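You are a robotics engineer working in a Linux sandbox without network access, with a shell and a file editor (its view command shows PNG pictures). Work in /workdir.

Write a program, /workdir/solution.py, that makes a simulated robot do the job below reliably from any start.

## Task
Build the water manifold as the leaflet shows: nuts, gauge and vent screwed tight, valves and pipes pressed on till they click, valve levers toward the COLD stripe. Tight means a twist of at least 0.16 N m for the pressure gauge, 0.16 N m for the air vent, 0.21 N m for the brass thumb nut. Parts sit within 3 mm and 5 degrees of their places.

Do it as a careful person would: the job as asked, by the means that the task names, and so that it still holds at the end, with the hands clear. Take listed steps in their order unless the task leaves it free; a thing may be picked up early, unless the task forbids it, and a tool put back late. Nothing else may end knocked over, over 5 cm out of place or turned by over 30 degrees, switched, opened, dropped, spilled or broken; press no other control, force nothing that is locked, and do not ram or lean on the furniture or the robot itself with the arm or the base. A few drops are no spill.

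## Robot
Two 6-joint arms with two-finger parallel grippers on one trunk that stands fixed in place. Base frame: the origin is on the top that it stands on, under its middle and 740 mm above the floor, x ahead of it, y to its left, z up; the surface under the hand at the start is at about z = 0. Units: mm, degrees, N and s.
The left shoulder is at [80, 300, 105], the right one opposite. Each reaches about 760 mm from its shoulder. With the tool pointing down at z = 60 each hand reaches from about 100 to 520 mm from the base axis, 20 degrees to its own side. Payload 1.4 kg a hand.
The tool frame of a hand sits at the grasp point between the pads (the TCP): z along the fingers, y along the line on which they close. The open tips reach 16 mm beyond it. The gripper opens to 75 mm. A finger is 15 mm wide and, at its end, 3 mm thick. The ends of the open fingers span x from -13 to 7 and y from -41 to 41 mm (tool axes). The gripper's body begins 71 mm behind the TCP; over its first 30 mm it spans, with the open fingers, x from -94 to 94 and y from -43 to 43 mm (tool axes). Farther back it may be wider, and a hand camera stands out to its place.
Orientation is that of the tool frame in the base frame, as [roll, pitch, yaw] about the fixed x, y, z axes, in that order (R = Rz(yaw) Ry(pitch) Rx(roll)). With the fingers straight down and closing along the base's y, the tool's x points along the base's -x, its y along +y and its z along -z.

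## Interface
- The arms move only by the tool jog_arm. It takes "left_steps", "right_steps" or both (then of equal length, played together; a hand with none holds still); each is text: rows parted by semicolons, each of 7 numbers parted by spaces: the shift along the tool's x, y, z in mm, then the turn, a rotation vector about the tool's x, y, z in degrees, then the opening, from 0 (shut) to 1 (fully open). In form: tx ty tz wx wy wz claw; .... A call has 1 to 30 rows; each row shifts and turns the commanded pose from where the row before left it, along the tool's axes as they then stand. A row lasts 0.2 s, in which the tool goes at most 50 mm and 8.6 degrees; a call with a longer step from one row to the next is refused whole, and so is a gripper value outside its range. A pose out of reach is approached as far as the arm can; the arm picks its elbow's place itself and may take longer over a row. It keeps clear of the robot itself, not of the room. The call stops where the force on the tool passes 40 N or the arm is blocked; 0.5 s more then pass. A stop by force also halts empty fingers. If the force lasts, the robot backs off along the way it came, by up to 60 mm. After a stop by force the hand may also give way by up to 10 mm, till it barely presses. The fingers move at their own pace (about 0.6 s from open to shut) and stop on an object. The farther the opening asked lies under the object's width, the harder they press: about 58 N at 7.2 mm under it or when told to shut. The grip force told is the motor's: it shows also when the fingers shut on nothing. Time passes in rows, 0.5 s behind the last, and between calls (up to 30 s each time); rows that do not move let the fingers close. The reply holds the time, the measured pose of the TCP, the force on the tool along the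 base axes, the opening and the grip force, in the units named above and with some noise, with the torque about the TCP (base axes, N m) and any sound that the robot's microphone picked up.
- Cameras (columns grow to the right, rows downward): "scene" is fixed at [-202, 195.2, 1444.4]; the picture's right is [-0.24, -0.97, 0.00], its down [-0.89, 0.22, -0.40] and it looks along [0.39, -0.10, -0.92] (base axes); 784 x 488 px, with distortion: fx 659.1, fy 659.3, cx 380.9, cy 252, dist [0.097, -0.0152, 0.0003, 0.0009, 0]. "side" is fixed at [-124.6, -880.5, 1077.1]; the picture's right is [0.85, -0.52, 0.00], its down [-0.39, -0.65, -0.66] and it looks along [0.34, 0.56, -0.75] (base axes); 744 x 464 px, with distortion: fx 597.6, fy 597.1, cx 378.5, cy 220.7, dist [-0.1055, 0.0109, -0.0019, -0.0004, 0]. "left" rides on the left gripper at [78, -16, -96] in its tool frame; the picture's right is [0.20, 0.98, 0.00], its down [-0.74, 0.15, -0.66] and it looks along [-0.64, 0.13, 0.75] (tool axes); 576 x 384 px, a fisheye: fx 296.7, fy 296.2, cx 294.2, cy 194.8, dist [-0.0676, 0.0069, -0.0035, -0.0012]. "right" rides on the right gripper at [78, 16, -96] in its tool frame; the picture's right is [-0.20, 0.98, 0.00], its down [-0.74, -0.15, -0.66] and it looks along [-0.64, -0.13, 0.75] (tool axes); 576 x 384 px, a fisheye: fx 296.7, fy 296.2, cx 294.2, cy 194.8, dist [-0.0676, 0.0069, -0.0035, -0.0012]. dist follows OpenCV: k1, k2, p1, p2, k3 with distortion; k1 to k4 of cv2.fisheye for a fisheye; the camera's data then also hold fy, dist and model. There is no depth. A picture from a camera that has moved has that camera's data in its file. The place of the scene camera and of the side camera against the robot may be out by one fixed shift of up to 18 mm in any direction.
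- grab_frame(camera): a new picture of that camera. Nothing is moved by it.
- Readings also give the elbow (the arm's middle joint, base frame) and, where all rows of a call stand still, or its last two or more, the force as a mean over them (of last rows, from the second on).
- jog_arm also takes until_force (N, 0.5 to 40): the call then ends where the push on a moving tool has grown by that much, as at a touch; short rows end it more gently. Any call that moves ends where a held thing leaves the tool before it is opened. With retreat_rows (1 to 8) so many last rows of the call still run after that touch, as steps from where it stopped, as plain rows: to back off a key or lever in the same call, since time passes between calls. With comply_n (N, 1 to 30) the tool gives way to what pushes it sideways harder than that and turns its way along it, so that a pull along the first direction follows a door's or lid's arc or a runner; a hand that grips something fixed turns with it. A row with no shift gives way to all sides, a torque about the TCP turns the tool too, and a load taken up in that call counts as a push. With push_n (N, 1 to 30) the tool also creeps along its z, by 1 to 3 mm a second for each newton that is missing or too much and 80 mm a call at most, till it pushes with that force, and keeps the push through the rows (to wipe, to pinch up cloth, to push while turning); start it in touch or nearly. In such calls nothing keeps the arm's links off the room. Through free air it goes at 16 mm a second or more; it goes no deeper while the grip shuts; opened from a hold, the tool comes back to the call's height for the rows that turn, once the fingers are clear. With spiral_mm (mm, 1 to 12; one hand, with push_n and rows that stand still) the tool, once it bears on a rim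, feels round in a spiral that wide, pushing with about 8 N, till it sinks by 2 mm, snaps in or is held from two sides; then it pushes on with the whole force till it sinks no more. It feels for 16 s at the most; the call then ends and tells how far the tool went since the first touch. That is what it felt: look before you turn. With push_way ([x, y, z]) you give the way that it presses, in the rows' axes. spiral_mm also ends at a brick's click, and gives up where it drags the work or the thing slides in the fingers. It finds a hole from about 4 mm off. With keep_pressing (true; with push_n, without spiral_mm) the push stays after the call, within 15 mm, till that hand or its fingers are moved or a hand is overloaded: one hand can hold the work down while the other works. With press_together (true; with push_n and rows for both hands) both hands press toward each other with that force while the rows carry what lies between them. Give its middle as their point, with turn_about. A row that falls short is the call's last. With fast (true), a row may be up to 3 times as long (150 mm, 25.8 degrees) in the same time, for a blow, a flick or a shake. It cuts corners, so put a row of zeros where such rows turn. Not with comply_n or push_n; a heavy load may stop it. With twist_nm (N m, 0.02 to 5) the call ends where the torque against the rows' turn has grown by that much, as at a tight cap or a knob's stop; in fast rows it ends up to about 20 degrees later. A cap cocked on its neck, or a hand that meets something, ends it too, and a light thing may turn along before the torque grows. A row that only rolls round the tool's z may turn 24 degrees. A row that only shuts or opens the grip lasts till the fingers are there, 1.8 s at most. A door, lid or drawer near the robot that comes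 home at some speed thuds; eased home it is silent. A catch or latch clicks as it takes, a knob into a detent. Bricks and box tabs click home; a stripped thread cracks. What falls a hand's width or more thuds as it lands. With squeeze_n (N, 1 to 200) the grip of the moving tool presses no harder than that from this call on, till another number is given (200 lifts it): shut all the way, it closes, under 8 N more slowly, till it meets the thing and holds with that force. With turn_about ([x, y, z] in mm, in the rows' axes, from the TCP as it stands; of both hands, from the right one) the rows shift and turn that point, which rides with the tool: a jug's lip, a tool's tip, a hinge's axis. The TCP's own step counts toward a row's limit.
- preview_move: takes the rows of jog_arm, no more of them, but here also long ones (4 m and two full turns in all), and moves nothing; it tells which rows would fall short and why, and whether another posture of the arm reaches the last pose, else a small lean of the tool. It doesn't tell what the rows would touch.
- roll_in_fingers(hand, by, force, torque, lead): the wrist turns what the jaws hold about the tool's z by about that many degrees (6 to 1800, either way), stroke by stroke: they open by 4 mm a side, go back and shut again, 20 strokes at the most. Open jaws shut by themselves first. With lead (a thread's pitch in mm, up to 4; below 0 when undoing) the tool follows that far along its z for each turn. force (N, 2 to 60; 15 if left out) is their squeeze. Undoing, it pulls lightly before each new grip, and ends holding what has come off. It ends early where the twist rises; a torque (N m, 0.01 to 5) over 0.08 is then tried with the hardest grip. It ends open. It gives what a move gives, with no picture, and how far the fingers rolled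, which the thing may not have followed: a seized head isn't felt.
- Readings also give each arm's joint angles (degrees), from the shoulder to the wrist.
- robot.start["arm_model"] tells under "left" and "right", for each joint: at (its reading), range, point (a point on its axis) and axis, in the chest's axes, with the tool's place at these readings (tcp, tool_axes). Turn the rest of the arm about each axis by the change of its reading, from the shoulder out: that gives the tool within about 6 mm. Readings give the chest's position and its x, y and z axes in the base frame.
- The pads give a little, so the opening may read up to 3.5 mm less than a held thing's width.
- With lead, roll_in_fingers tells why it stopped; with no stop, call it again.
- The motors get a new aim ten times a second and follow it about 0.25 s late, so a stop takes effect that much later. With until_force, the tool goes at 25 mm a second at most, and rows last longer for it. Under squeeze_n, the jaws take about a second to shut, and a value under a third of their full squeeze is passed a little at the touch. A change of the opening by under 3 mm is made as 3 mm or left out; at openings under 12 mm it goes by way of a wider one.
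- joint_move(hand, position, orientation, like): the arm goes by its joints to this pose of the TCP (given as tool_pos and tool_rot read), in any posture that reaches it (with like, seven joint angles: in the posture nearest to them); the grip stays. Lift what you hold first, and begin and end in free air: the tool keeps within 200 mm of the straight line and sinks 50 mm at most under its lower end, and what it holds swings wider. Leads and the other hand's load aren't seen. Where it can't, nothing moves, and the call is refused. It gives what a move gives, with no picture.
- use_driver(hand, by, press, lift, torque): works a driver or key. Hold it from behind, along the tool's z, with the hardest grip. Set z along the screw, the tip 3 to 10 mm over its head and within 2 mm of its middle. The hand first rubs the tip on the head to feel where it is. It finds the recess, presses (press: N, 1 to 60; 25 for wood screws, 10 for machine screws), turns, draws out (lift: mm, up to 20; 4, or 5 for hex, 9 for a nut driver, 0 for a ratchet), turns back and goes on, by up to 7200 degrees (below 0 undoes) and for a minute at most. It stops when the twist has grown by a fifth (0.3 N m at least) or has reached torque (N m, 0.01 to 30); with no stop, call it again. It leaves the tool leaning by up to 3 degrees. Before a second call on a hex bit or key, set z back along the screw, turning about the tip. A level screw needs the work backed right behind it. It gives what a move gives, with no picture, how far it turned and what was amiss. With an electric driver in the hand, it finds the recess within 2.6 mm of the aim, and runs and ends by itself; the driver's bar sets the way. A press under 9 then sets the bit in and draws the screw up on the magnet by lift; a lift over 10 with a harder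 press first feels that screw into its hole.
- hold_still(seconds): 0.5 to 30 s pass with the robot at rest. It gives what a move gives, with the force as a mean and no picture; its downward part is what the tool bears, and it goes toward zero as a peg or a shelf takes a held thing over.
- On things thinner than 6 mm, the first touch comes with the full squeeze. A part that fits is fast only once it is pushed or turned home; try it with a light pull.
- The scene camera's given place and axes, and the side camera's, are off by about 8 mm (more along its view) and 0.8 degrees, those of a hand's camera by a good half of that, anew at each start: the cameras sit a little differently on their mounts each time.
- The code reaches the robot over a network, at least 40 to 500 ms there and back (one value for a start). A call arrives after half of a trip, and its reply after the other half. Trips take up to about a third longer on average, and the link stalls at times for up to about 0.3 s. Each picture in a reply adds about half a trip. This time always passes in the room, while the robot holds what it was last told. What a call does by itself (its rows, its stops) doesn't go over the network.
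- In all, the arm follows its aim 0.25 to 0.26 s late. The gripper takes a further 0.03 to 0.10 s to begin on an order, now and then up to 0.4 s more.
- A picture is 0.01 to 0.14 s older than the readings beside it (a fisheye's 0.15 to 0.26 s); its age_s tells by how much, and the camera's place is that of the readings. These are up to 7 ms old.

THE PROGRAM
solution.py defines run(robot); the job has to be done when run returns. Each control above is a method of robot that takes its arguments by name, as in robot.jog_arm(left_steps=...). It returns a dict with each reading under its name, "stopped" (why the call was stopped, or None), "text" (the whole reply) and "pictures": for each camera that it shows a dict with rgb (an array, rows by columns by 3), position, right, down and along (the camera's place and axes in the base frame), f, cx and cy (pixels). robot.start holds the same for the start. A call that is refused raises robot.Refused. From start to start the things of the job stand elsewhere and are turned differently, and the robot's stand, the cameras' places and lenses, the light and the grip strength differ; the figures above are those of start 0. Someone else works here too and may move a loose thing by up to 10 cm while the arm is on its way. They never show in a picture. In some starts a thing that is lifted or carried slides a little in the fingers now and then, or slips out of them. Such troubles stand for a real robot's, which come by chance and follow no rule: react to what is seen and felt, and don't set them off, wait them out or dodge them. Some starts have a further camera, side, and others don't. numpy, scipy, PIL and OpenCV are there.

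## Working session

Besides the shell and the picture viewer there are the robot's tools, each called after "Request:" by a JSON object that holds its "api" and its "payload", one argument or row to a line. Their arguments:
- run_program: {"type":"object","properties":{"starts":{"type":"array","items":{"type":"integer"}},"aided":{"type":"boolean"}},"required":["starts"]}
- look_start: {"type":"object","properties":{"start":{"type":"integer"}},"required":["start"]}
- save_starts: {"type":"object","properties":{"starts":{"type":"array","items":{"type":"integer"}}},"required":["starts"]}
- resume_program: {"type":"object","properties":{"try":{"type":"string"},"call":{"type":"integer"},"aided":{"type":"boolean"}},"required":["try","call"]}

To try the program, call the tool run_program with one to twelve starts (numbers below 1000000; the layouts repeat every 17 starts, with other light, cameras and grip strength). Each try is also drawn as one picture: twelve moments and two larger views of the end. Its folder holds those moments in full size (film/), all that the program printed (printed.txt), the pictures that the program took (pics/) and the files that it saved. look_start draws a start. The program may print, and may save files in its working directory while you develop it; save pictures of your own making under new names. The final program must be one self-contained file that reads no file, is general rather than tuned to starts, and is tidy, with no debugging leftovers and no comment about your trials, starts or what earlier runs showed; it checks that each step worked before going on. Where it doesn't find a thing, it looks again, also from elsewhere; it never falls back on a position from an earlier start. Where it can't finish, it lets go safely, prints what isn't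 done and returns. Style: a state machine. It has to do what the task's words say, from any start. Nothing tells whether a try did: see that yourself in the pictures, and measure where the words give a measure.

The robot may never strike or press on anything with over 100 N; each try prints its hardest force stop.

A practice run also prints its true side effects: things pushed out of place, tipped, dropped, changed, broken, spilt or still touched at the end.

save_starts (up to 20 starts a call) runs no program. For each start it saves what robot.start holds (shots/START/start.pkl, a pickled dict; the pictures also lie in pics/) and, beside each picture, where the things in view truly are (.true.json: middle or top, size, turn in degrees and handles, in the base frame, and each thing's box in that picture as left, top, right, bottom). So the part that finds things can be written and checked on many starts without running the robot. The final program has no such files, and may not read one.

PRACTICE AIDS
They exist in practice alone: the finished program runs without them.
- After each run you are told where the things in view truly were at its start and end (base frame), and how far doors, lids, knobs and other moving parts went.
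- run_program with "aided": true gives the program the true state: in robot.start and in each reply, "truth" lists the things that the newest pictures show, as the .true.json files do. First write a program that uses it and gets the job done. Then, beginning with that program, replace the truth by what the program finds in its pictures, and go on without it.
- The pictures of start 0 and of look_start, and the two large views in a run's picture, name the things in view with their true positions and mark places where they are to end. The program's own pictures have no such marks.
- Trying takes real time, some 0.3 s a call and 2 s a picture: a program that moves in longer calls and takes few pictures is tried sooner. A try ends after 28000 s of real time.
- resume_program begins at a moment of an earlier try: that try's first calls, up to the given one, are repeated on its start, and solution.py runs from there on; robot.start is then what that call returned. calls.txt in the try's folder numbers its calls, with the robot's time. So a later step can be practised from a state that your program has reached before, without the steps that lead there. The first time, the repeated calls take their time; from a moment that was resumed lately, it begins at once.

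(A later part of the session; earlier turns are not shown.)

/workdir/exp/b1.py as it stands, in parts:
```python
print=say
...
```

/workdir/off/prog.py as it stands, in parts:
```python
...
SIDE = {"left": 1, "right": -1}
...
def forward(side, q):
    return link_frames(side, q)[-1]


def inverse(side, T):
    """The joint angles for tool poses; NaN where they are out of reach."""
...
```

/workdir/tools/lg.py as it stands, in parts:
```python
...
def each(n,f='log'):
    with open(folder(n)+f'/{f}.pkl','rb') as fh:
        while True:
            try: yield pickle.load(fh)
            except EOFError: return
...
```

```bash
cd /workdir/tools && python - <<'E'
from lg import *
for run,t0,t1 in (('013_start66',602,626),('013_start66',742,802),('013_start52',765,798)):
  print(run)
  for e in each(run,'trace'):
    if t0<e['t']<t1:
        r=e['r']; s=SIDE[e['hand']]; A=forward(s,inverse(s,e['aim']))[:3,3]-forward(s,e['q'])[:3,3]; print(round(e['t'],1),e['by'][-2:],e['tool'][:3,3].round(1),'aim-q',A.round(1),'F',r['wrist_force'])
E
grep -A14 "ENTER 7:gauge" ../runs/013_start52/say.txt | cut -c1-140; grep -n -i "peck\|drop\|gauge\|vent" ../runs/012_start*/say.txt | grep -i "gauge\|vent" | head -20 | cut -c1-200
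```

```text
013_start66
603.4 ['go', 'follow'] [287.4 -32.3 126.4] aim-q [5.8 5.5 1.9] F [-1.1, -3.1, -2.2]
606.1 ['peck', 'settle'] [285.3 -34.2  95.4] aim-q [ 3.2 -0.6 -5.2] F [0.4, 0.7, 1.1]
608.4 ['peck', 'settle'] [286.  -35.4  92.6] aim-q [ 2.9  1.1 -3.9] F [0.0, -1.3, 0.1]
609.8 ['peck', 'glide'] [287.5 -34.6  87.6] aim-q [ 2.8  0.5 -9.1] F [1.5, 1.4, 7.4]
610.9 ['back_off', 'glide'] [289.5 -31.6  98.5] aim-q [ 1.2 -0.5  5.7] F [0.2, -1.3, -2.9]
613.3 ['peck', 'settle'] [287.7 -34.1  92.7] aim-q [ 2.6  0.4 -3.6] F [-0.8, -2.7, -0.4]
615.7 ['peck', 'settle'] [287.  -35.9  93. ] aim-q [ 4.5  1.1 -3.9] F [0.6, 0.0, 0.9]
617.2 ['peck', 'glide'] [288.1 -35.4  87.4] aim-q [ 5.6 -0.1 -8.7] F [-1.5, 0.3, 4.1]
623.7 ['screw_on', 'sweep'] [286.5 -33.3  86.8] aim-q [ 3.1  0.3 -2.4] F [-0.5, -0.3, 0.6]
624.9 ['screw_on', 'glide'] [286.  -34.4  87.3] aim-q [4.8 2.4 8.5] F [-6.2, -4.8, -9.0]
013_start66
744.5 ['peck', 'settle'] [358.7 -35.2 101.6] aim-q [ 1.7  1.3 -4. ] F [2.3, 0.2, 3.4]
747.1 ['peck', 'settle'] [360.8 -34.4 100.4] aim-q [ 0.7  1.7 -3.5] F [0.4, -0.9, 1.9]
748.4 ['peck', 'glide'] [361.6 -34.2  95.8] aim-q [ 0.4  1.6 -8.6] F [1.6, -1.3, 3.4]
749.5 ['back_off', 'glide'] [363.3 -35.7 103.3] aim-q [1.  1.9 9.3] F [-5.3, -2.4, -3.2]
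751.9 ['peck', 'settle'] [360.8 -34.6 101.8] aim-q [ 1.7  1.4 -4.9] F [1.1, -0.3, 1.0]
754.2 ['peck', 'settle'] [362.6 -34.6  99.4] aim-q [ 0.4  1.8 -3.2] F [3.5, 0.6, 1.2]
755.6 ['peck', 'glide'] [362.5 -34.5  96.2] aim-q [ 0.4  1.5 -3.8] F [7.6, 1.4, 4.6]
756.7 ['back_off', 'glide'] [363.6 -36.4 100.7] aim-q [ 0.9  1.9 10.2] F [-4.0, -1.7, -3.1]
759.0 ['peck', 'settle'] [362.4 -35.6  99.7] aim-q [ 0.6  2.2 -3.1] F [-0.8, -1.2, -0.9]
761.6 ['peck', 'settle'] [362.4 -35.6  99.1] aim-q [ 1.2  1.9 -2.2] F [-2.0, -1.2, 0.3]
763.0 ['peck', 'glide'] [363.1 -35.2  95.9] aim-q [ 1.   1.2 -8.4] F [5.4, 2.5, 5.3]
764.1 ['back_off', 'glide'] [363.  -36.5  98. ] aim-q [ 1.8  2.3 10. ] F [-6.9, -2.3, -3.9]
766.4 ['peck', 'settle'] [362.8 -35.6  99.8] aim-q [ 0.9  1.5 -2.3] F [2.0, 0.3, 0.2]
769.0 ['peck', 'settle'] [362.9 -35.1 100.1] aim-q [ 0.5  1.3 -2.5] F [0.9, 0.5, 0.4]
770.5 ['peck', 'glide'] [362.6 -34.6  95.8] aim-q [ 0.3  0.8 -8.9] F [6.0, 0.7, 6.1]
771.7 ['back_off', 'glide'] [364.4 -37.  104.5] aim-q [ 2.6 -0.8  3.4] F [-3.6, -1.1, -2.5]
773.0 ['_run_code', 'recover'] [364.3 -37.2 104.6] aim-q [ 2.7 -0.6  3.3] F [-3.1, -0.9, -1.6]
775.2 ['go', 'follow'] [368.3 -39.1 136.6] aim-q [ 1.   1.5 11.9] F [0.0, -0.1, -3.4]
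778.0 ['peck', 'settle'] [364.  -38.7 102.9] aim-q [ 0.9  2.4 -4. ] F [1.9, -0.4, 0.0]
779.5 ['peck', 'glide'] [364.  -36.3  96.2] aim-q [ 1.1 -0.5 -7.9] F [6.5, 1.5, 4.3]
780.7 ['back_off', 'glide'] [364.6 -38.3 105. ] aim-q [0.9 2.1 4. ] F [-6.6, -1.8, -2.2]
783.0 ['peck', 'settle'] [363.6 -37.4 100.3] aim-q [ 0.9  1.  -1.4] F [-1.5, -0.5, -1.0]
785.5 ['peck', 'settle'] [363.5 -37.4 102.3] aim-q [ 0.4  1.5 -2.9] F [0.9, -0.7, 0.0]
786.9 ['peck', 'glide'] [363.5 -36.   96.2] aim-q [ 0.4 -0.  -6.5] F [7.8, 2.6, 6.0]
788.0 ['back_off', 'glide'] [364.6 -37.2 100.9] aim-q [0.6 0.5 7.1] F [-3.0, -2.5, -2.4]
790.4 ['peck', 'settle'] [363. -37. 101.] aim-q [ 1.2  1.4 -2.3] F [1.8, 0.5, 1.0]
793.0 ['peck', 'settle'] [365.3 -36.6 101.9] aim-q [-0.4  0.7 -3. ] F [1.7, 0.5, 1.8]
794.5 ['peck', 'glide'] [362.8 -35.3  96.1] aim-q [ 1.  -0.9 -8.1] F [5.5, 1.8, 5.2]
795.7 ['back_off', 'glide'] [364.2 -39.  100. ] aim-q [ 1.1  1.7 14.2] F [-2.0, -0.2, -4.2]
798.0 ['peck', 'settle'] [364.6 -37.7 102.1] aim-q [-0.8  1.7 -3.5] F [1.9, -0.4, 1.5]
799.6 ['peck', 'glide'] [363.6 -36.6  96. ] aim-q [ 1.2 -0.5 -6.7] F [-2.0, -0.9, 2.6]
800.8 ['back_off', 'glide'] [365.5 -37.8 103.6] aim-q [ 0.3  0.1 10.6] F [3.7, 0.9, -2.3]
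013_start52
765.8 ['take', 'glide'] [ 184.7 -299.    57.7] aim-q [ 4.9 -0.2  6.1] F [0.5, 0.0, -2.5]
772.3 ['go', 'follow'] [266.2  12.1 124.1] aim-q [4.8 4.2 3.8] F [-1.1, -4.3, -2.9]
774.9 ['peck', 'settle'] [261.8   9.5  91.9] aim-q [ 5.2  1.1 -2.7] F [-0.5, -1.3, 1.2]
777.4 ['peck', 'settle'] [264.1  11.4  92.2] aim-q [ 4.8  0.3 -3. ] F [-0.1, 0.1, 2.8]
779.0 ['peck', 'glide'] [264.3  11.5  91.4] aim-q [  6.9  -0.9 -12.9] F [-1.0, 0.4, 7.8]
780.2 ['back_off', 'glide'] [265.2  10.6  95.7] aim-q [8.  1.3 3.2] F [-2.7, -4.6, -2.2]
782.6 ['peck', 'settle'] [265.4  11.9  90.5] aim-q [ 3.8  0.4 -1.4] F [1.0, -0.6, -0.1]
784.9 ['peck', 'settle'] [265.1  10.9  90.8] aim-q [ 4.8  0.8 -0.7] F [1.1, 0.8, 1.9]
786.2 ['peck', 'glide'] [266.7  10.4  86.4] aim-q [ 6.1  0.1 -6.1] F [0.0, 1.0, 5.7]
792.8 ['screw_on', 'sweep'] [263.3  11.1  86. ] aim-q [3.5 1.5 0.5] F [-0.7, -1.3, 0.1]
794.0 ['screw_on', 'glide'] [262.9  10.2  86.8] aim-q [ 5.   2.5 12.5] F [-6.4, -8.9, -9.3]
795.1 ['withdraw', 'relax'] [263.1  10.9  86.2] aim-q [-0.2 -0.8  0.6] F [1.8, 2.1, 3.0]
796.3 ['withdraw', 'set_opening'] [262.9  10.3  86.2] aim-q [ 0.6 -0.5  0.6] F [1.5, 0.0, 0.3]
[766] ENTER 7:gauge 
[772]    #79 feel 0.69 [-0.0, -0.0, 0.0] [-0.0, 0.1, 0.1]
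[772]    #79 seat [('assembly', 0.66, 1206), ('blue bar', 0.67, 435)] [-0.2, -0.6, -0.4, -0.1, 0.2, -0.0]
[779]    peck [-2.2, 1.1, 10.8] tilt 1 F [-1.0, 0.4, 7.8]
[786]    peck [0.1, -0.2, 5.8] tilt 0 F [0.0, 1.0, 5.7]
[793]    stroke lag 1.2 off [-0.1, -0.7, 0.6] w 38.8 turned 0 M 0.0
[794]    screwed on 205.0 [-0.8, -2.1, 6.2]
[798] CHECK 7:gauge 
[798]    #80 seat [('assembly', 0.58, 1070), ('blue bar', 0.43, 357)] [0.4, -0.5, 0.9, -0.3, 0.1, -0.0]
[798]    placed? fit 0.64 n118 share 0.88 vis 1.00 [-0.2, -0.2, 1.7, -0.0, -0.2, -0.4] turned 205 fast False
[798]    truth pressure gauge [85.4, -37.5, 70.0] -123 0 [52.0, 87.0] plate [301.0, 95.0] -89.0
[798] FASTEN 7:gauge 
[798]    strokes right tilt 0 span 205.0
[807]    #81 seat [('assembly', 0.61, 1155), ('blue bar', 0.58, 411)] [-0.3, -0.1, -0.2, -0.1, 0.2, -0.0]
[822]    stroke lag 0.9 off [1.4, -1.6, -1.4] w 39.2 turned 205 M 0.09
../runs/012_start0/say.txt:63:[567] gauge look None
../runs/012_start0/say.txt:64:[567] gauge right grip 12 tilt 0.0 cpu 0.2
../runs/012_start0/say.txt:72:[657]  truth pressure gauge [ 84.4 -38.1  68. ] -39.0 0 [51.0, 86.0]
../runs/012_start0/say.txt:73:[664] vent look 2.200948076958863
../runs/012_start0/say.txt:74:[664] vent right grip 23 tilt 24.0 cpu 0.7
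../runs/012_start0/say.txt:77:[693] vent right grip 12 tilt 0.0 cpu 0.0
../runs/012_start1/say.txt:17:[153] gauge look None
../runs/012_start1/say.txt:18:[153] gauge right grip 12 tilt 0.0 cpu 0.2
```

```bash
cd /workdir && wc -l src/* && cat src/01_geometry.py src/02_arm.py src/04_parts.py
```

```text
   124 src/01_geometry.py
   117 src/02_arm.py
   344 src/03_vision.py
   227 src/04_parts.py
   173 src/05_terrain.py
   301 src/06_hand.py
   175 src/07_recognition.py
   303 src/08_bench.py
   198 src/09_planning.py
   211 src/10_skills.py
   211 src/11_joints.py
   326 src/12_machine.py
  2710 total
"""Builds the water manifold of the leaflet with two arms and their hand cameras.

Lengths are in mm and angles in degrees. A pose is a 4 x 4 matrix. World poses refer to the
table top; "read" poses are those that the robot reports and takes, which are a little off.
"""
import enum
import functools
import itertools
import time
from dataclasses import dataclass, field

import cv2
import numpy as np
from scipy.spatial import ConvexHull
from scipy.spatial.transform import Rotation

cv2.setNumThreads(1)


# ---------------------------------------------------------------------------------- geometry

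UP = np.array([0.0, 0.0, 1.0])


def norm(v):
    return np.linalg.norm(v, axis=-1)


def unit(v):
    v = np.asarray(v, float)
    return v / (norm(v)[..., None] + 1e-12)


def wrap(angle):
    return (angle + 180.0) % 360.0 - 180.0


def shift(x=0.0, y=0.0, z=0.0):
    T = np.zeros(np.broadcast(x, y, z).shape + (4, 4)) + np.eye(4)
    T[..., 0, 3], T[..., 1, 3], T[..., 2, 3] = x, y, z
    return T


def turn(axis, angle):
    """The pose turned about the x, y or z axis; an array of angles gives an array of poses."""
    i, j = {"x": (1, 2), "y": (2, 0), "z": (0, 1)}[axis]
    a = np.radians(angle)
    T = np.zeros(np.shape(a) + (4, 4)) + np.eye(4)
    T[..., i, i] = T[..., j, j] = np.cos(a)
    T[..., j, i] = np.sin(a)
    T[..., i, j] = -T[..., j, i]
    return T


def twist(x):
    """The pose of a shift x[:3] and a rotation vector x[3:]."""
    T = shift(*x[:3])
    T[:3, :3] = cv2.Rodrigues(np.radians(np.asarray(x[3:], float)))[0]
    return T


def untwist(T):
    return np.r_[T[:3, 3], Rotation.from_matrix(T[:3, :3]).as_rotvec(degrees=True)]


def inv(T):
    out = np.zeros_like(T) + np.eye(4)
    out[..., :3, :3] = np.swapaxes(T[..., :3, :3], -1, -2)
    out[..., :3, 3:] = -out[..., :3, :3] @ T[..., :3, 3:]
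    return out


def apply(T, points):
    """Points carried by a pose, or an array of points carried by each of many poses."""
    moved = np.asarray(points, float) @ np.swapaxes(T[..., :3, :3], -1, -2)
    return moved + (T[:3, 3] if T.ndim == 2 else T[..., None, :3, 3])


def gap(A, B):
    """Distance and angle between two poses."""
    d = untwist(inv(A) @ B)
    return norm(d[:3]), norm(d[3:])


def angle_between(a, b):
    return np.degrees(np.arccos(np.clip((unit(a) * unit(b)).sum(-1), -1.0, 1.0)))


def heading(v):
    return np.degrees(np.arctan2(v[..., 1], v[..., 0]))


def levelled(T):
    """The pose set flat on the table."""
    return shift(*T[:2, 3]) @ turn("z", heading(T[:3, 0]))


def turned_about(point, rotvec):
    """The world motion that turns things about a point."""
    return shift(*point) @ twist(np.r_[0, 0, 0, rotvec]) @ shift(*-np.asarray(point))


def swing(a, b):
    """The shortest rotation vector that takes direction a to direction b."""
    return unit(np.cross(a, b)) * angle_between(a, b)


def grid(*axes):
    return np.array(list(itertools.product(*axes)), float)


def ring(radius, z, count, centre=(0.0, 0.0), phase=0.0):
    a = np.radians(phase + np.arange(count) * 360.0 / count)
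    return np.c_[centre[0] + radius * np.cos(a), centre[1] + radius * np.sin(a), np.full(count, z)]


def thinned(points, spacing):
    """Some of the points, no two closer than the spacing, the outermost first."""
    points = points[np.argsort(-norm(points - points.mean(0)))]
    kept = []
    while len(points):
        kept.append(points[0])
        points = points[norm(points - points[0]) > spacing]
    return np.array(kept)


# -------------------------------------------------------------------------------- kinematics

SIDE = {"left": 1, "right": -1}
LIMITS = np.array([[-148, 173], [-88, 118], [2, 175], [-88, 88], [2, 178], [-118, 118]], float)
UPPER_ARM, FOREARM, FOREARM_BEND = 264.0, np.hypot(245, 60), np.degrees(np.arctan2(60, 245))
WRIST_LINK = 73.9
TOOL = np.array([44.0, 0.0, 166.3])
HOME = np.array([0.0, 25.0, 75.0, 81.0, 90.0, 0.0])
LINK_MASSES = ((1, 1.3, (0, 0, 130)), (2, 1.0, (-50, 0, 130)), (3, 0.45, (0, 0, 50)),
               (4, 0.4, (0, 0, 20)), (5, 0.75, (5, 0, 75)))


def shoulder(side):
    return np.array([60.0, 300.0 * side, 105.0])


def link_frames(side, q):
    """The poses of the six links and of the tool."""
    q = np.moveaxis(np.asarray(q, float), -1, 0)
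    steps = (shift(*shoulder(side)) @ turn("z", -side * q[0]),
             shift(20) @ turn("y", q[1]),
             shift(z=UPPER_ARM) @ turn("y", q[2]),
             shift(-60, 0, 245) @ turn("y", q[3]),
             shift(z=WRIST_LINK) @ turn("x", -side * (q[4] - 90)),
             turn("z", -side * q[5]),
             shift(*TOOL))
    return list(itertools.accumulate(steps, np.matmul))


def forward(side, q):
    return link_frames(side, q)[-1]


def inverse(side, T):
    """The joint angles for tool poses; NaN where they are out of reach."""
    wrist = T[..., :3, 3] - T[..., :3, :3] @ TOOL - shoulder(side)
    azimuth = heading(wrist)
    R = turn("z", -azimuth) @ T
    lean = -np.degrees(np.arcsin(np.clip(R[..., 1, 2], -1, 1)))
    pitch = np.arctan2(R[..., 0, 2], R[..., 2, 2]) % (2 * np.pi)
    roll = heading((turn("x", -lean) @ turn("y", -np.degrees(pitch)) @ R)[..., 0])
    r = norm(wrist[..., :2]) - 20 - WRIST_LINK * np.sin(pitch)
    h = wrist[..., 2] - WRIST_LINK * np.cos(pitch)
    cosine = (r * r + h * h - UPPER_ARM ** 2 - FOREARM ** 2) / (2 * UPPER_ARM * FOREARM)
    bend = np.arccos(np.where(np.abs(cosine) <= 1, cosine, np.nan))
    q2 = np.degrees(np.arctan2(r, h)
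                    - np.arctan2(FOREARM * np.sin(bend), UPPER_ARM + FOREARM * np.cos(bend)))
    q3 = np.degrees(bend) + FOREARM_BEND
    return np.stack([-side * azimuth, q2, q3, np.degrees(pitch) - q2 - q3,
                     90 - side * lean, -side * roll], -1)


def margin(q):
    """How far the joints are from their nearest limit."""
    return np.nan_to_num(np.minimum(q - LIMITS[:, 0], LIMITS[:, 1] - q).min(-1), nan=-99.0)


def joint_axes(side, frames):
    signs = (-side, 1, 1, 1, -side, -side)
    return np.array([s * F[:3, k] for F, k, s in zip(frames, (2, 1, 1, 1, 0, 2), signs)])


def jacobian(side, q, point):
    """For each joint, how a point of the tool moves (m) and turns when that joint turns by 1 rad."""
    frames = link_frames(side, q)
    axes, pivots = joint_axes(side, frames), np.array([F[:3, 3] for F in frames[:6]])
    return np.c_[np.cross(axes, (apply(frames[6], point) - pivots) / 1000), axes]


def gravity_torque(side, q):
    frames = link_frames(side, q)
    axes, pivots = joint_axes(side, frames), np.array([F[:3, 3] for F in frames[:6]])
    torque = np.zeros(6)
    for link, mass, centre in LINK_MASSES:
        arm = (apply(frames[link], centre) - pivots)[:link + 1] / 1000
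        torque[:link + 1] += 9.81 * mass * (arm[:, 1] * -axes[:link + 1, 0]
                                            + arm[:, 0] * axes[:link + 1, 1])
    return torque


class Arm:
    """An arm as it truly is: its joints' zeros, its stand and its tool's length are a little off."""

    USUAL = np.array([-0.15, 0.25, -0.2, 0, -0.2, 0.15, 0, 0.8, 1.8, 0, -0.65, -1.4])
    SPREAD = np.array([0.35, 0.6, 0.45, 2.3, 0.8, 1.8, 1.5, 1.2, 1.5, 0.4, 0.55, 0.7])
    FLEX = np.array([0, 0.02, 0.13, 0, 0, 0])
    PLAY = np.array([0.13, 0, 0, 0.14, 0.14, 0.14])

    def __init__(self, side, errors=USUAL):
        self.side, self.tip = side, shift(z=errors[11])
        self.zeros = errors[:6] + self.sag(HOME, 0.0)
        tilt = turned_about(shoulder(side), np.r_[errors[9:11], 0])
        astray = tilt @ forward(side, HOME + self.zeros) @ self.tip - forward(side, HOME)
        self.stand = shift(*(errors[6:9] * [1, side, 1] - astray[:3, 3])) @ tilt
        self.offsets = errors[:6]

    def sag(self, q, slack):
        """How far the links lie from their motors; slack is the first joint's, from -1 to 1."""
        torque = gravity_torque(self.side, q)
        return self.FLEX * torque + self.PLAY * np.r_[slack, np.tanh(torque[1:] / 0.1)]

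    def frames(self, q):
        """World poses of the links and the tool for many joint readings, good for planning."""
        return [self.stand @ F for F in link_frames(self.side, q + self.zeros)]

    def solve(self, T):
        """Joint readings for many world poses of the tool, good for planning."""
        return inverse(self.side, inv(self.stand) @ T @ inv(self.tip)) - self.zeros

    def tool(self, q, slack=0.0):
        return self.stand @ forward(self.side, q + self.offsets + self.sag(q, slack)) @ self.tip

    def exact(self, T, slack=0.0):
        q = self.solve(T)
        return q + self.zeros - self.offsets - self.sag(q, slack)


# ------------------------------------------------------------------------------------- parts

ALONG_X, ALONG_Y = turn("y", 90), turn("x", -90)
SADDLE_X, BAR_Y, SADDLE_FLOOR, STUD_TOP = 128.0, 37.5, 16.0, 67.0
STUB_XS, NIPPLE_X = (-84.0, -28.0, 28.0), 84.0
FINGER_SECTIONS = ((16, 5.0, 5.8, -4.0, 0.0, 2.8), (12.5, 8.5, 5.6, -9.6, 0.2, 3.8),
                   (-8.4, 10.3, 5.4, -27.7, 0.8, 7.5), (-21.2, 6.0, 5.6, -39.7, 1.8, 12.3),
                   (-48, 6.1, 5.5, -63.9, 3.5, 23.8), (-62, 8.0, 7.5, -70.0, 3.5, 45.0))


def finger_corners(opening, s):
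    """The four corners of each section of one finger, in the tool's frame."""
    return np.array([[(front, s * (opening / 2 + inner), z), (edge, s * (opening / 2 + outer), z),
                      (back, s * (opening / 2 + inner + 2), z), (back, s * (opening / 2 + inner), z)]
                     for z, front, edge, back, inner, outer in FINGER_SECTIONS])


@functools.cache
def gripper_solids(opening):
    solids = [box((-94, 2), (-48, 48), (-100, -60), BLACK, traced=False)]
    for s in (-1, 1):
        solids += [Solid(np.vstack(pair), BLACK, traced=k < 4)
                   for k, pair in enumerate(itertools.pairwise(finger_corners(opening, s)))]
    return solids


ARM_SOLIDS = [[box(*spans, BLACK, traced=False)] for spans in (
    ((-45, 65), (-45, 45), (-100, 45)), ((-45, 45), (-48, 48), (-45, 305)), ((-100, 40), (-45, 45), (-40, 285)),
    ((-45, 45), (-50, 50), (-40, 110)), ((-100, 5), (-50, 50), (-190, -50)), ((0, 100), (-40, 40), (-125, -85)))]
STAND = [drum(125, (0, 40), BLACK, shift(-5), 12, traced=False),
         *(box((5, 105), (s * 195, s * 405), (0, 8), BLACK, traced=False) for s in (-1, 1)),
         *(drum(110, (0, 150), BLACK, shift(60, s * 300), 12, traced=False) for s in (-1, 1))]


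def arm_bodies(side, q):
    """Rough boxes round the links of an arm, to know what it hides in a picture."""
    frames = link_frames(side, q)
    return list(zip([*ARM_SOLIDS, gripper_solids(75)], frames[:4] + 3 * frames[6:]))


def grips(point, spins, tilts, width, depth=6.0, cost=0.0, frame=np.eye(4)):
    """Grips round a point of a part, from above its z axis or tilted about the closing line.

    The point lies between the pads by the given depth beyond the TCP; with no depth, the lowest
    corner of the fingertips is level with it.
    """
    spin, tilt = grid(spins, tilts).T
    poses = shift(*point) @ frame @ turn("z", spin) @ turn("y", 180 - tilt) @ shift(1.0, 0.0, -(depth or 12))
    if depth is None:
        poses[:, 2, 3] += point[2] - apply(poses, finger_corners(width, 1).reshape(-1, 3))[..., 2].min(1)
    return [(T, width, cost) for T in poses]


class Kind:
    """A sort of part: its shape, the ways it can lie and be gripped, and the turns that don't matter.

    A rest is its pose when it lies at the table's origin, and a lean one in which it is propped up.
    Marks are the places of its colours by which it is first noticed. A stop is a pose in which it
    may be let go on the table, with the rest that it then comes to.
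    """

    def __init__(self, name, solids, rests, marks, holds=(), spins=1, flip=None, yaw_step=15, leans=(),
                 stops=None, weight=0.9):
        self.name, self.solids, self.marks, self.weight = name, solids, marks, weight
        self.rests, self.plain_rests = [*rests, *leans], len(rests)
        self.stops = stops or [(rest, rest) for rest in rests[:2]]
        self.round, self.yaw_step = spins > 2, yaw_step
        corners = np.vstack([solid.points for solid in solids])
        self.middle = (corners.min(0) + corners.max(0)) / 2
        self.top, self.radius = corners[:, 2].max(), norm(corners - self.middle).max()
        self.symmetries = turn("z", np.arange(spins) * 360 / spins)
        if flip is not None:
            over = turned_about(self.middle * UP, 180 * np.array(flip))
            self.symmetries = np.concatenate([self.symmetries, self.symmetries @ over])
        self.grips, self.widths, self.grip_costs = (np.array([hold[k] for hold in holds]) for k in range(3))
        self.skin = Skin(solids, np.clip(self.radius / 11, 2.2, 5.0))
        self.hull = thinned(np.vstack([corners, self.skin.points]), 9.0)

    def resting(self, T):
        """The plain rest on the table that is nearest to a pose, and whether it is close to it."""
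        if self.round and abs(T[2, 2]) < 0.97:
            T = T @ turn("z", heading(T[2, :2]) + 180)
        poses, rests = T @ self.symmetries, np.array(self.rests[:self.plain_rests])
        leans = angle_between(poses[:, None, 2, :3], rests[:, 2, :3]) + 1e-6 * np.arange(len(poses))[:, None]
        i, j = np.unravel_index(leans.argmin(), leans.shape)
        middle = apply(poses[i], self.middle)
        level = turned_about(middle, swing(poses[i, :3, :3] @ rests[j, 2, :3], UP)) @ poses[i]
        drop = middle[2] - apply(rests[j], self.middle)[2]
        if leans[i, j] < 7 and abs(drop) < 3.5:
            return shift(z=-drop) @ level, True
        return poses[i], False


def lying(height, middle, roll=0.0):
    """The rest of a part whose z axis lies level, along the table's x."""
    return shift(z=height) @ turn("x", roll) @ ALONG_X @ shift(z=-middle)


def on_table(solids, T):
    """The pose raised or lowered until the solids just touch the table."""
    return shift(z=-min(apply(T, solid.points)[:, 2].min() for solid in solids)) @ T


def plate_kind():
    """The plate's x runs toward the inlets and its y toward the HOT stripe."""
    solids = [box((-169.5, 169.5), (-77.8, 77.8), (5, 6), GREY),
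              box((-95, 95), (59.1, 75), (6, 6.3), RED),
              box((-95, 95), (-75, -59.1), (6, 6.3), BLUE)]
    for x in (-SADDLE_X, SADDLE_X):
        def prism(section):
            return Solid([(x + dx, y, z) for dx in (-10.9, 10.9) for y, z in section], BLACK)

        block = (23.6, SADDLE_FLOOR), (23.6, 36), (19.6, 40)
        post = (51.4, SADDLE_FLOOR), (51.4, 36), (55.5, 40), (61.8, 40), (61.8, SADDLE_FLOOR)
        solids += [box((x - 10.9, x + 10.9), (-61.8, 61.8), (6, SADDLE_FLOOR), BLACK),
                   prism([(s * y, z) for s in (-1, 1) for y, z in block]),
                   drum(8, (40, STUD_TOP), GREY, shift(x))]
        for s in (-1, 1):
            solids.append(prism([(s * y, z) for y, z in post]))
            solids += [box((x + k * 12, x + k * 15.8), (s * 56.3, s * 61.8), (30, 49.7), BLACK)
                       for k in (-1, 1)]
    marks = [(colour, (x, y, 6)) for colour, y in ((RED, 67), (BLUE, -67)) for x in (-50, -25, 0, 25, 50)]
    return Kind("plate", solids, [np.eye(4)], marks, yaw_step=4)


def bar_kind(colour):
    axis = shift(z=15.2) @ ALONG_X
    solids = [box((-145.3, 145.3), (-12.4, 12.4), (2.6, 27.3), WOOD, traced=False),
              box((-145.3, 145.3), (-12.4, 12.4), (27.3, 27.8), GREY),
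              drum(24.3, (-153.9, -145.3), BRASS, axis, 6), drum(24.3, (145.3, 151.2), BRASS, axis, 6),
              drum(18.2, (151.2, 172.3), COPPER, axis), drum(11.6, (34.6, 43), BRASS, shift(NIPPLE_X))]
    solids += [box((s * 104.1, s * 115.8), (-14.9, 14.9), (0, 30.3), colour) for s in (-1, 1)]
    solids += [drum(22.6, (27.8, 34.6), BRASS, shift(x), 6, 30) for x in (*STUB_XS, NIPPLE_X)]
    for x in STUB_XS:
        solids += [drum(15.7, (34.6, 52.6), COPPER, shift(x)), drum((15.7, 13), (52.6, 54), COPPER, shift(x)),
                   drum(8.4, (54, 54.2), BLACK, shift(x))]
    holds = [hold for x, cost in ((4, 0), (-22, 3), (30, 3), (-50, 10), (56, 10))
             for hold in grips((x, 0, 14), (0, 180), range(-30, 31, 10), 25, cost=cost)]
    holds += [hold for s in (-1, 1) for hold in grips((0, 3 * s, 15.2), (0, 180), (-20, 0, 20), 25, 12, 6,
                                                     turn("x", -90 * s))]
    rests = [on_table(solids, turn("x", roll)) for roll in (0, -90, 90)]
    stops = [(on_table(solids, turn("x", roll)), rests[0]) for roll in (0, -32, 32)]
    return Kind(f"{NAMES[colour]} bar", solids, rests, [(colour, (x, 0, 25)) for x in (-110, 110)],
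                holds, yaw_step=3, stops=stops, weight=5.3)


def clamp_kind():
    solids = [box((-10.95, 10.95), (-60.8, 60.8), (0, 11.7), BLACK)]
    places = ((0, 0), (-14, 4), (14, 4), (-30, 16), (30, 16))
    holds = [hold for y, cost in places for hold in grips((0, y, 2.5), (90,), range(-40, 41, 10), 22, None, cost)]
    holds += [hold for y, cost in places
              for hold in grips((-1, y, 5.85), (90, 270), (-30, -15, 0, 15, 30), 12, 16, cost, turn("y", -90))]
    rests = [np.eye(4), shift(z=11) @ ALONG_X @ shift(z=-6)]
    leans = [on_table(solids, turn("x", lean)) for lean in (-30, -14, 14, 30)]
    stops = [(rests[0], rests[0]), (on_table(solids, turn("y", 47)), shift(-4))]
    return Kind("clamp", solids, rests, [(BLACK, (0, 0, 6))], holds, 2, (0, 1, 0), 6, leans, stops)


def nut_kind():
    solids = [drum(27.2, (0.1, 13.9), BRASS), drum(7.5, (-0.1, 14.1), BLACK, traced=False)]
    holds = grips((0, 0, 3.5), (0,), (-40, -30, -20, -10, -5, 0, 5, 10, 20, 30, 40), 28, None)
    holds += grips((0, 0, 7), (0,), (-60, -55, 55, 60), 28, 10, 4)
    return Kind("nut", solids, [np.eye(4), lying(14, 7)], [(BRASS, (0, 0, 7))], holds, 24, (0, 1, 0),
                stops=[(np.eye(4), np.eye(4))])


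def gauge_kind():
    solids = [drum(21.5, (0, 14.6), BRASS), drum(39.2, (14.6, 34.6), BLACK), drum(36.3, (34.6, 34.8), GREY)]
    holds = grips((0, 0, 26), (0,), range(-60, 61, 5), 40, 8)
    holds += grips((0, 0, 24), (0,), (-90, -75, 75, 90), 40, 8, 2)
    holds += grips((0, 0, 21), (0,), [s * tilt for s in (-1, 1) for tilt in (120, 130, 140, 150)], 40, 9, 2)
    rests = [np.eye(4), lying(20, 24), shift(z=35) @ turn("y", 180)]
    return Kind("gauge", solids, rests, [(GREY, (0, 0, 35)), (BRASS, (0, 0, 7)), (BLACK, (0, 0, 24))], holds, 24,
                leans=[on_table(solids, turn("y", 58))])


def vent_kind():
    solids = [drum(20.8, (0, 15.2), BRASS), drum(29.4, (15.2, 43.6), BRASS),
              drum((29.4, 26.8), (43.6, 44.8), BRASS), drum(10.2, (44.8, 54.4), RED)]
    holds = grips((0, 0, 36), (0,), range(-60, 61, 5), 30, 7)
    holds += grips((0, 0, 30), (0,), [s * tilt for s in (-1, 1) for tilt in (75, 90, 105, 120, 135)], 30)
    leans = [shift(z=19) @ turn("y", lean) @ shift(z=-28) for lean in (70, 105)]
    return Kind("vent", solids, [np.eye(4), lying(15, 28)], [(BRASS, (0, 0, 26))], holds, 24, leans=leans)


def valve_kind(colour):
    """A valve is the same at both ends; its lever lies toward its -y, where the camera is to see it."""
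    solids = [drum(24.4, (0.7, 55.3), BRASS), drum(25.2, (2.4, 7.2), colour), drum(25.2, (48.8, 53.6), colour),
              drum(15, (0.6, 55.4), BLACK, traced=False), drum(9.7, (-19, -12), BRASS, shift(z=28) @ ALONG_Y, 12),
              Solid([(s * x, y, 28 + k * z) for s in (-1, 1) for k in (-1, 1) for y in (-24.2, -18.9)
                     for x, z in ((6, 13), (3.3, 15.7))], colour)]
    holds = [hold for spin, cost in ((90, 0), (70, 1), (110, 1))
             for hold in grips((0, 0, 44), (spin,), range(-30, 31, 10), 25, 4, cost)]
    holds += grips((0, -6.2, 36), (0, 180), range(-30, 31, 10), 37.5, cost=2)
    tilts = [s * tilt for s in (-1, 1) for tilt in (*range(30, 61, 5), 75, 90)]
    for roll in (-15, 15):
        holds += grips((0, 0, 36), (0, 180), tilts, 38.5, cost=2, frame=turn("z", roll) @ shift(y=-6.6))
        holds += grips((0, 0, 28), (90, 270), range(-45, 46, 15), 56, 12, 4, turn("z", roll) @ turn("y", -6 * roll))
    rests = [np.eye(4), lying(12.5, 28, 15)]
    return Kind(f"{NAMES[colour]} valve", solids, rests, [(BRASS, (0, 0, 28))], holds, 1, (0, 1, 0))


@functools.cache
def rack_kind(holes):
    """The rack with pipes in these holes."""
    pipes = [drum(15.7, (38, 87), colour, shift(x, y)) for colour, x, y in holes]
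    return Kind("rack", RACK_WOOD + pipes, [np.eye(4)], [(colour, (x, y, 65)) for colour, x, y in holes[:3]],
                yaw_step=5)


def pipe_kind(colour):
    holds = [hold for z in (48, 62) for hold in grips((0, 0, z), (0,), range(-60, 61, 10), 16, 4)]
    holds += grips((0, 0, 48), (0,), (-90, -75, -60, -50, 50, 60, 75, 90), 16, 9, 2)
    return Kind(f"{NAMES[colour]} pipe", [drum(15.7, (0.1, 79.9), colour)], [np.eye(4), lying(8, 40)],
                [(colour, (0, 0, 40))], holds, 24, (0, 1, 0), 10, weight=0.1)


NAMES = {RED: "red", BLUE: "blue"}
RACK_HOLES = tuple((colour, x, y) for colour, y in ((RED, 24), (BLUE, -24)) for x in (-55, 0, 55))
RACK_WOOD = [box((-82, 155), (-48, 76), (0, 8), WOOD, traced=False),
             box((-81, 81), (-45, 45), (8, 38), WOOD, traced=False),
             *(drum(12, (8, 22), WOOD, shift(125, y), 8, traced=False) for y in (-16, 44))]
PLATE, CLAMP, NUT, GAUGE, VENT = plate_kind(), clamp_kind(), nut_kind(), gauge_kind(), vent_kind()
BARS, VALVES, PIPES = ({colour: make(colour) for colour in NAMES} for make in (bar_kind, valve_kind, pipe_kind))
SMALL_KINDS = [CLAMP, NUT, GAUGE, VENT, *VALVES.values()]
```

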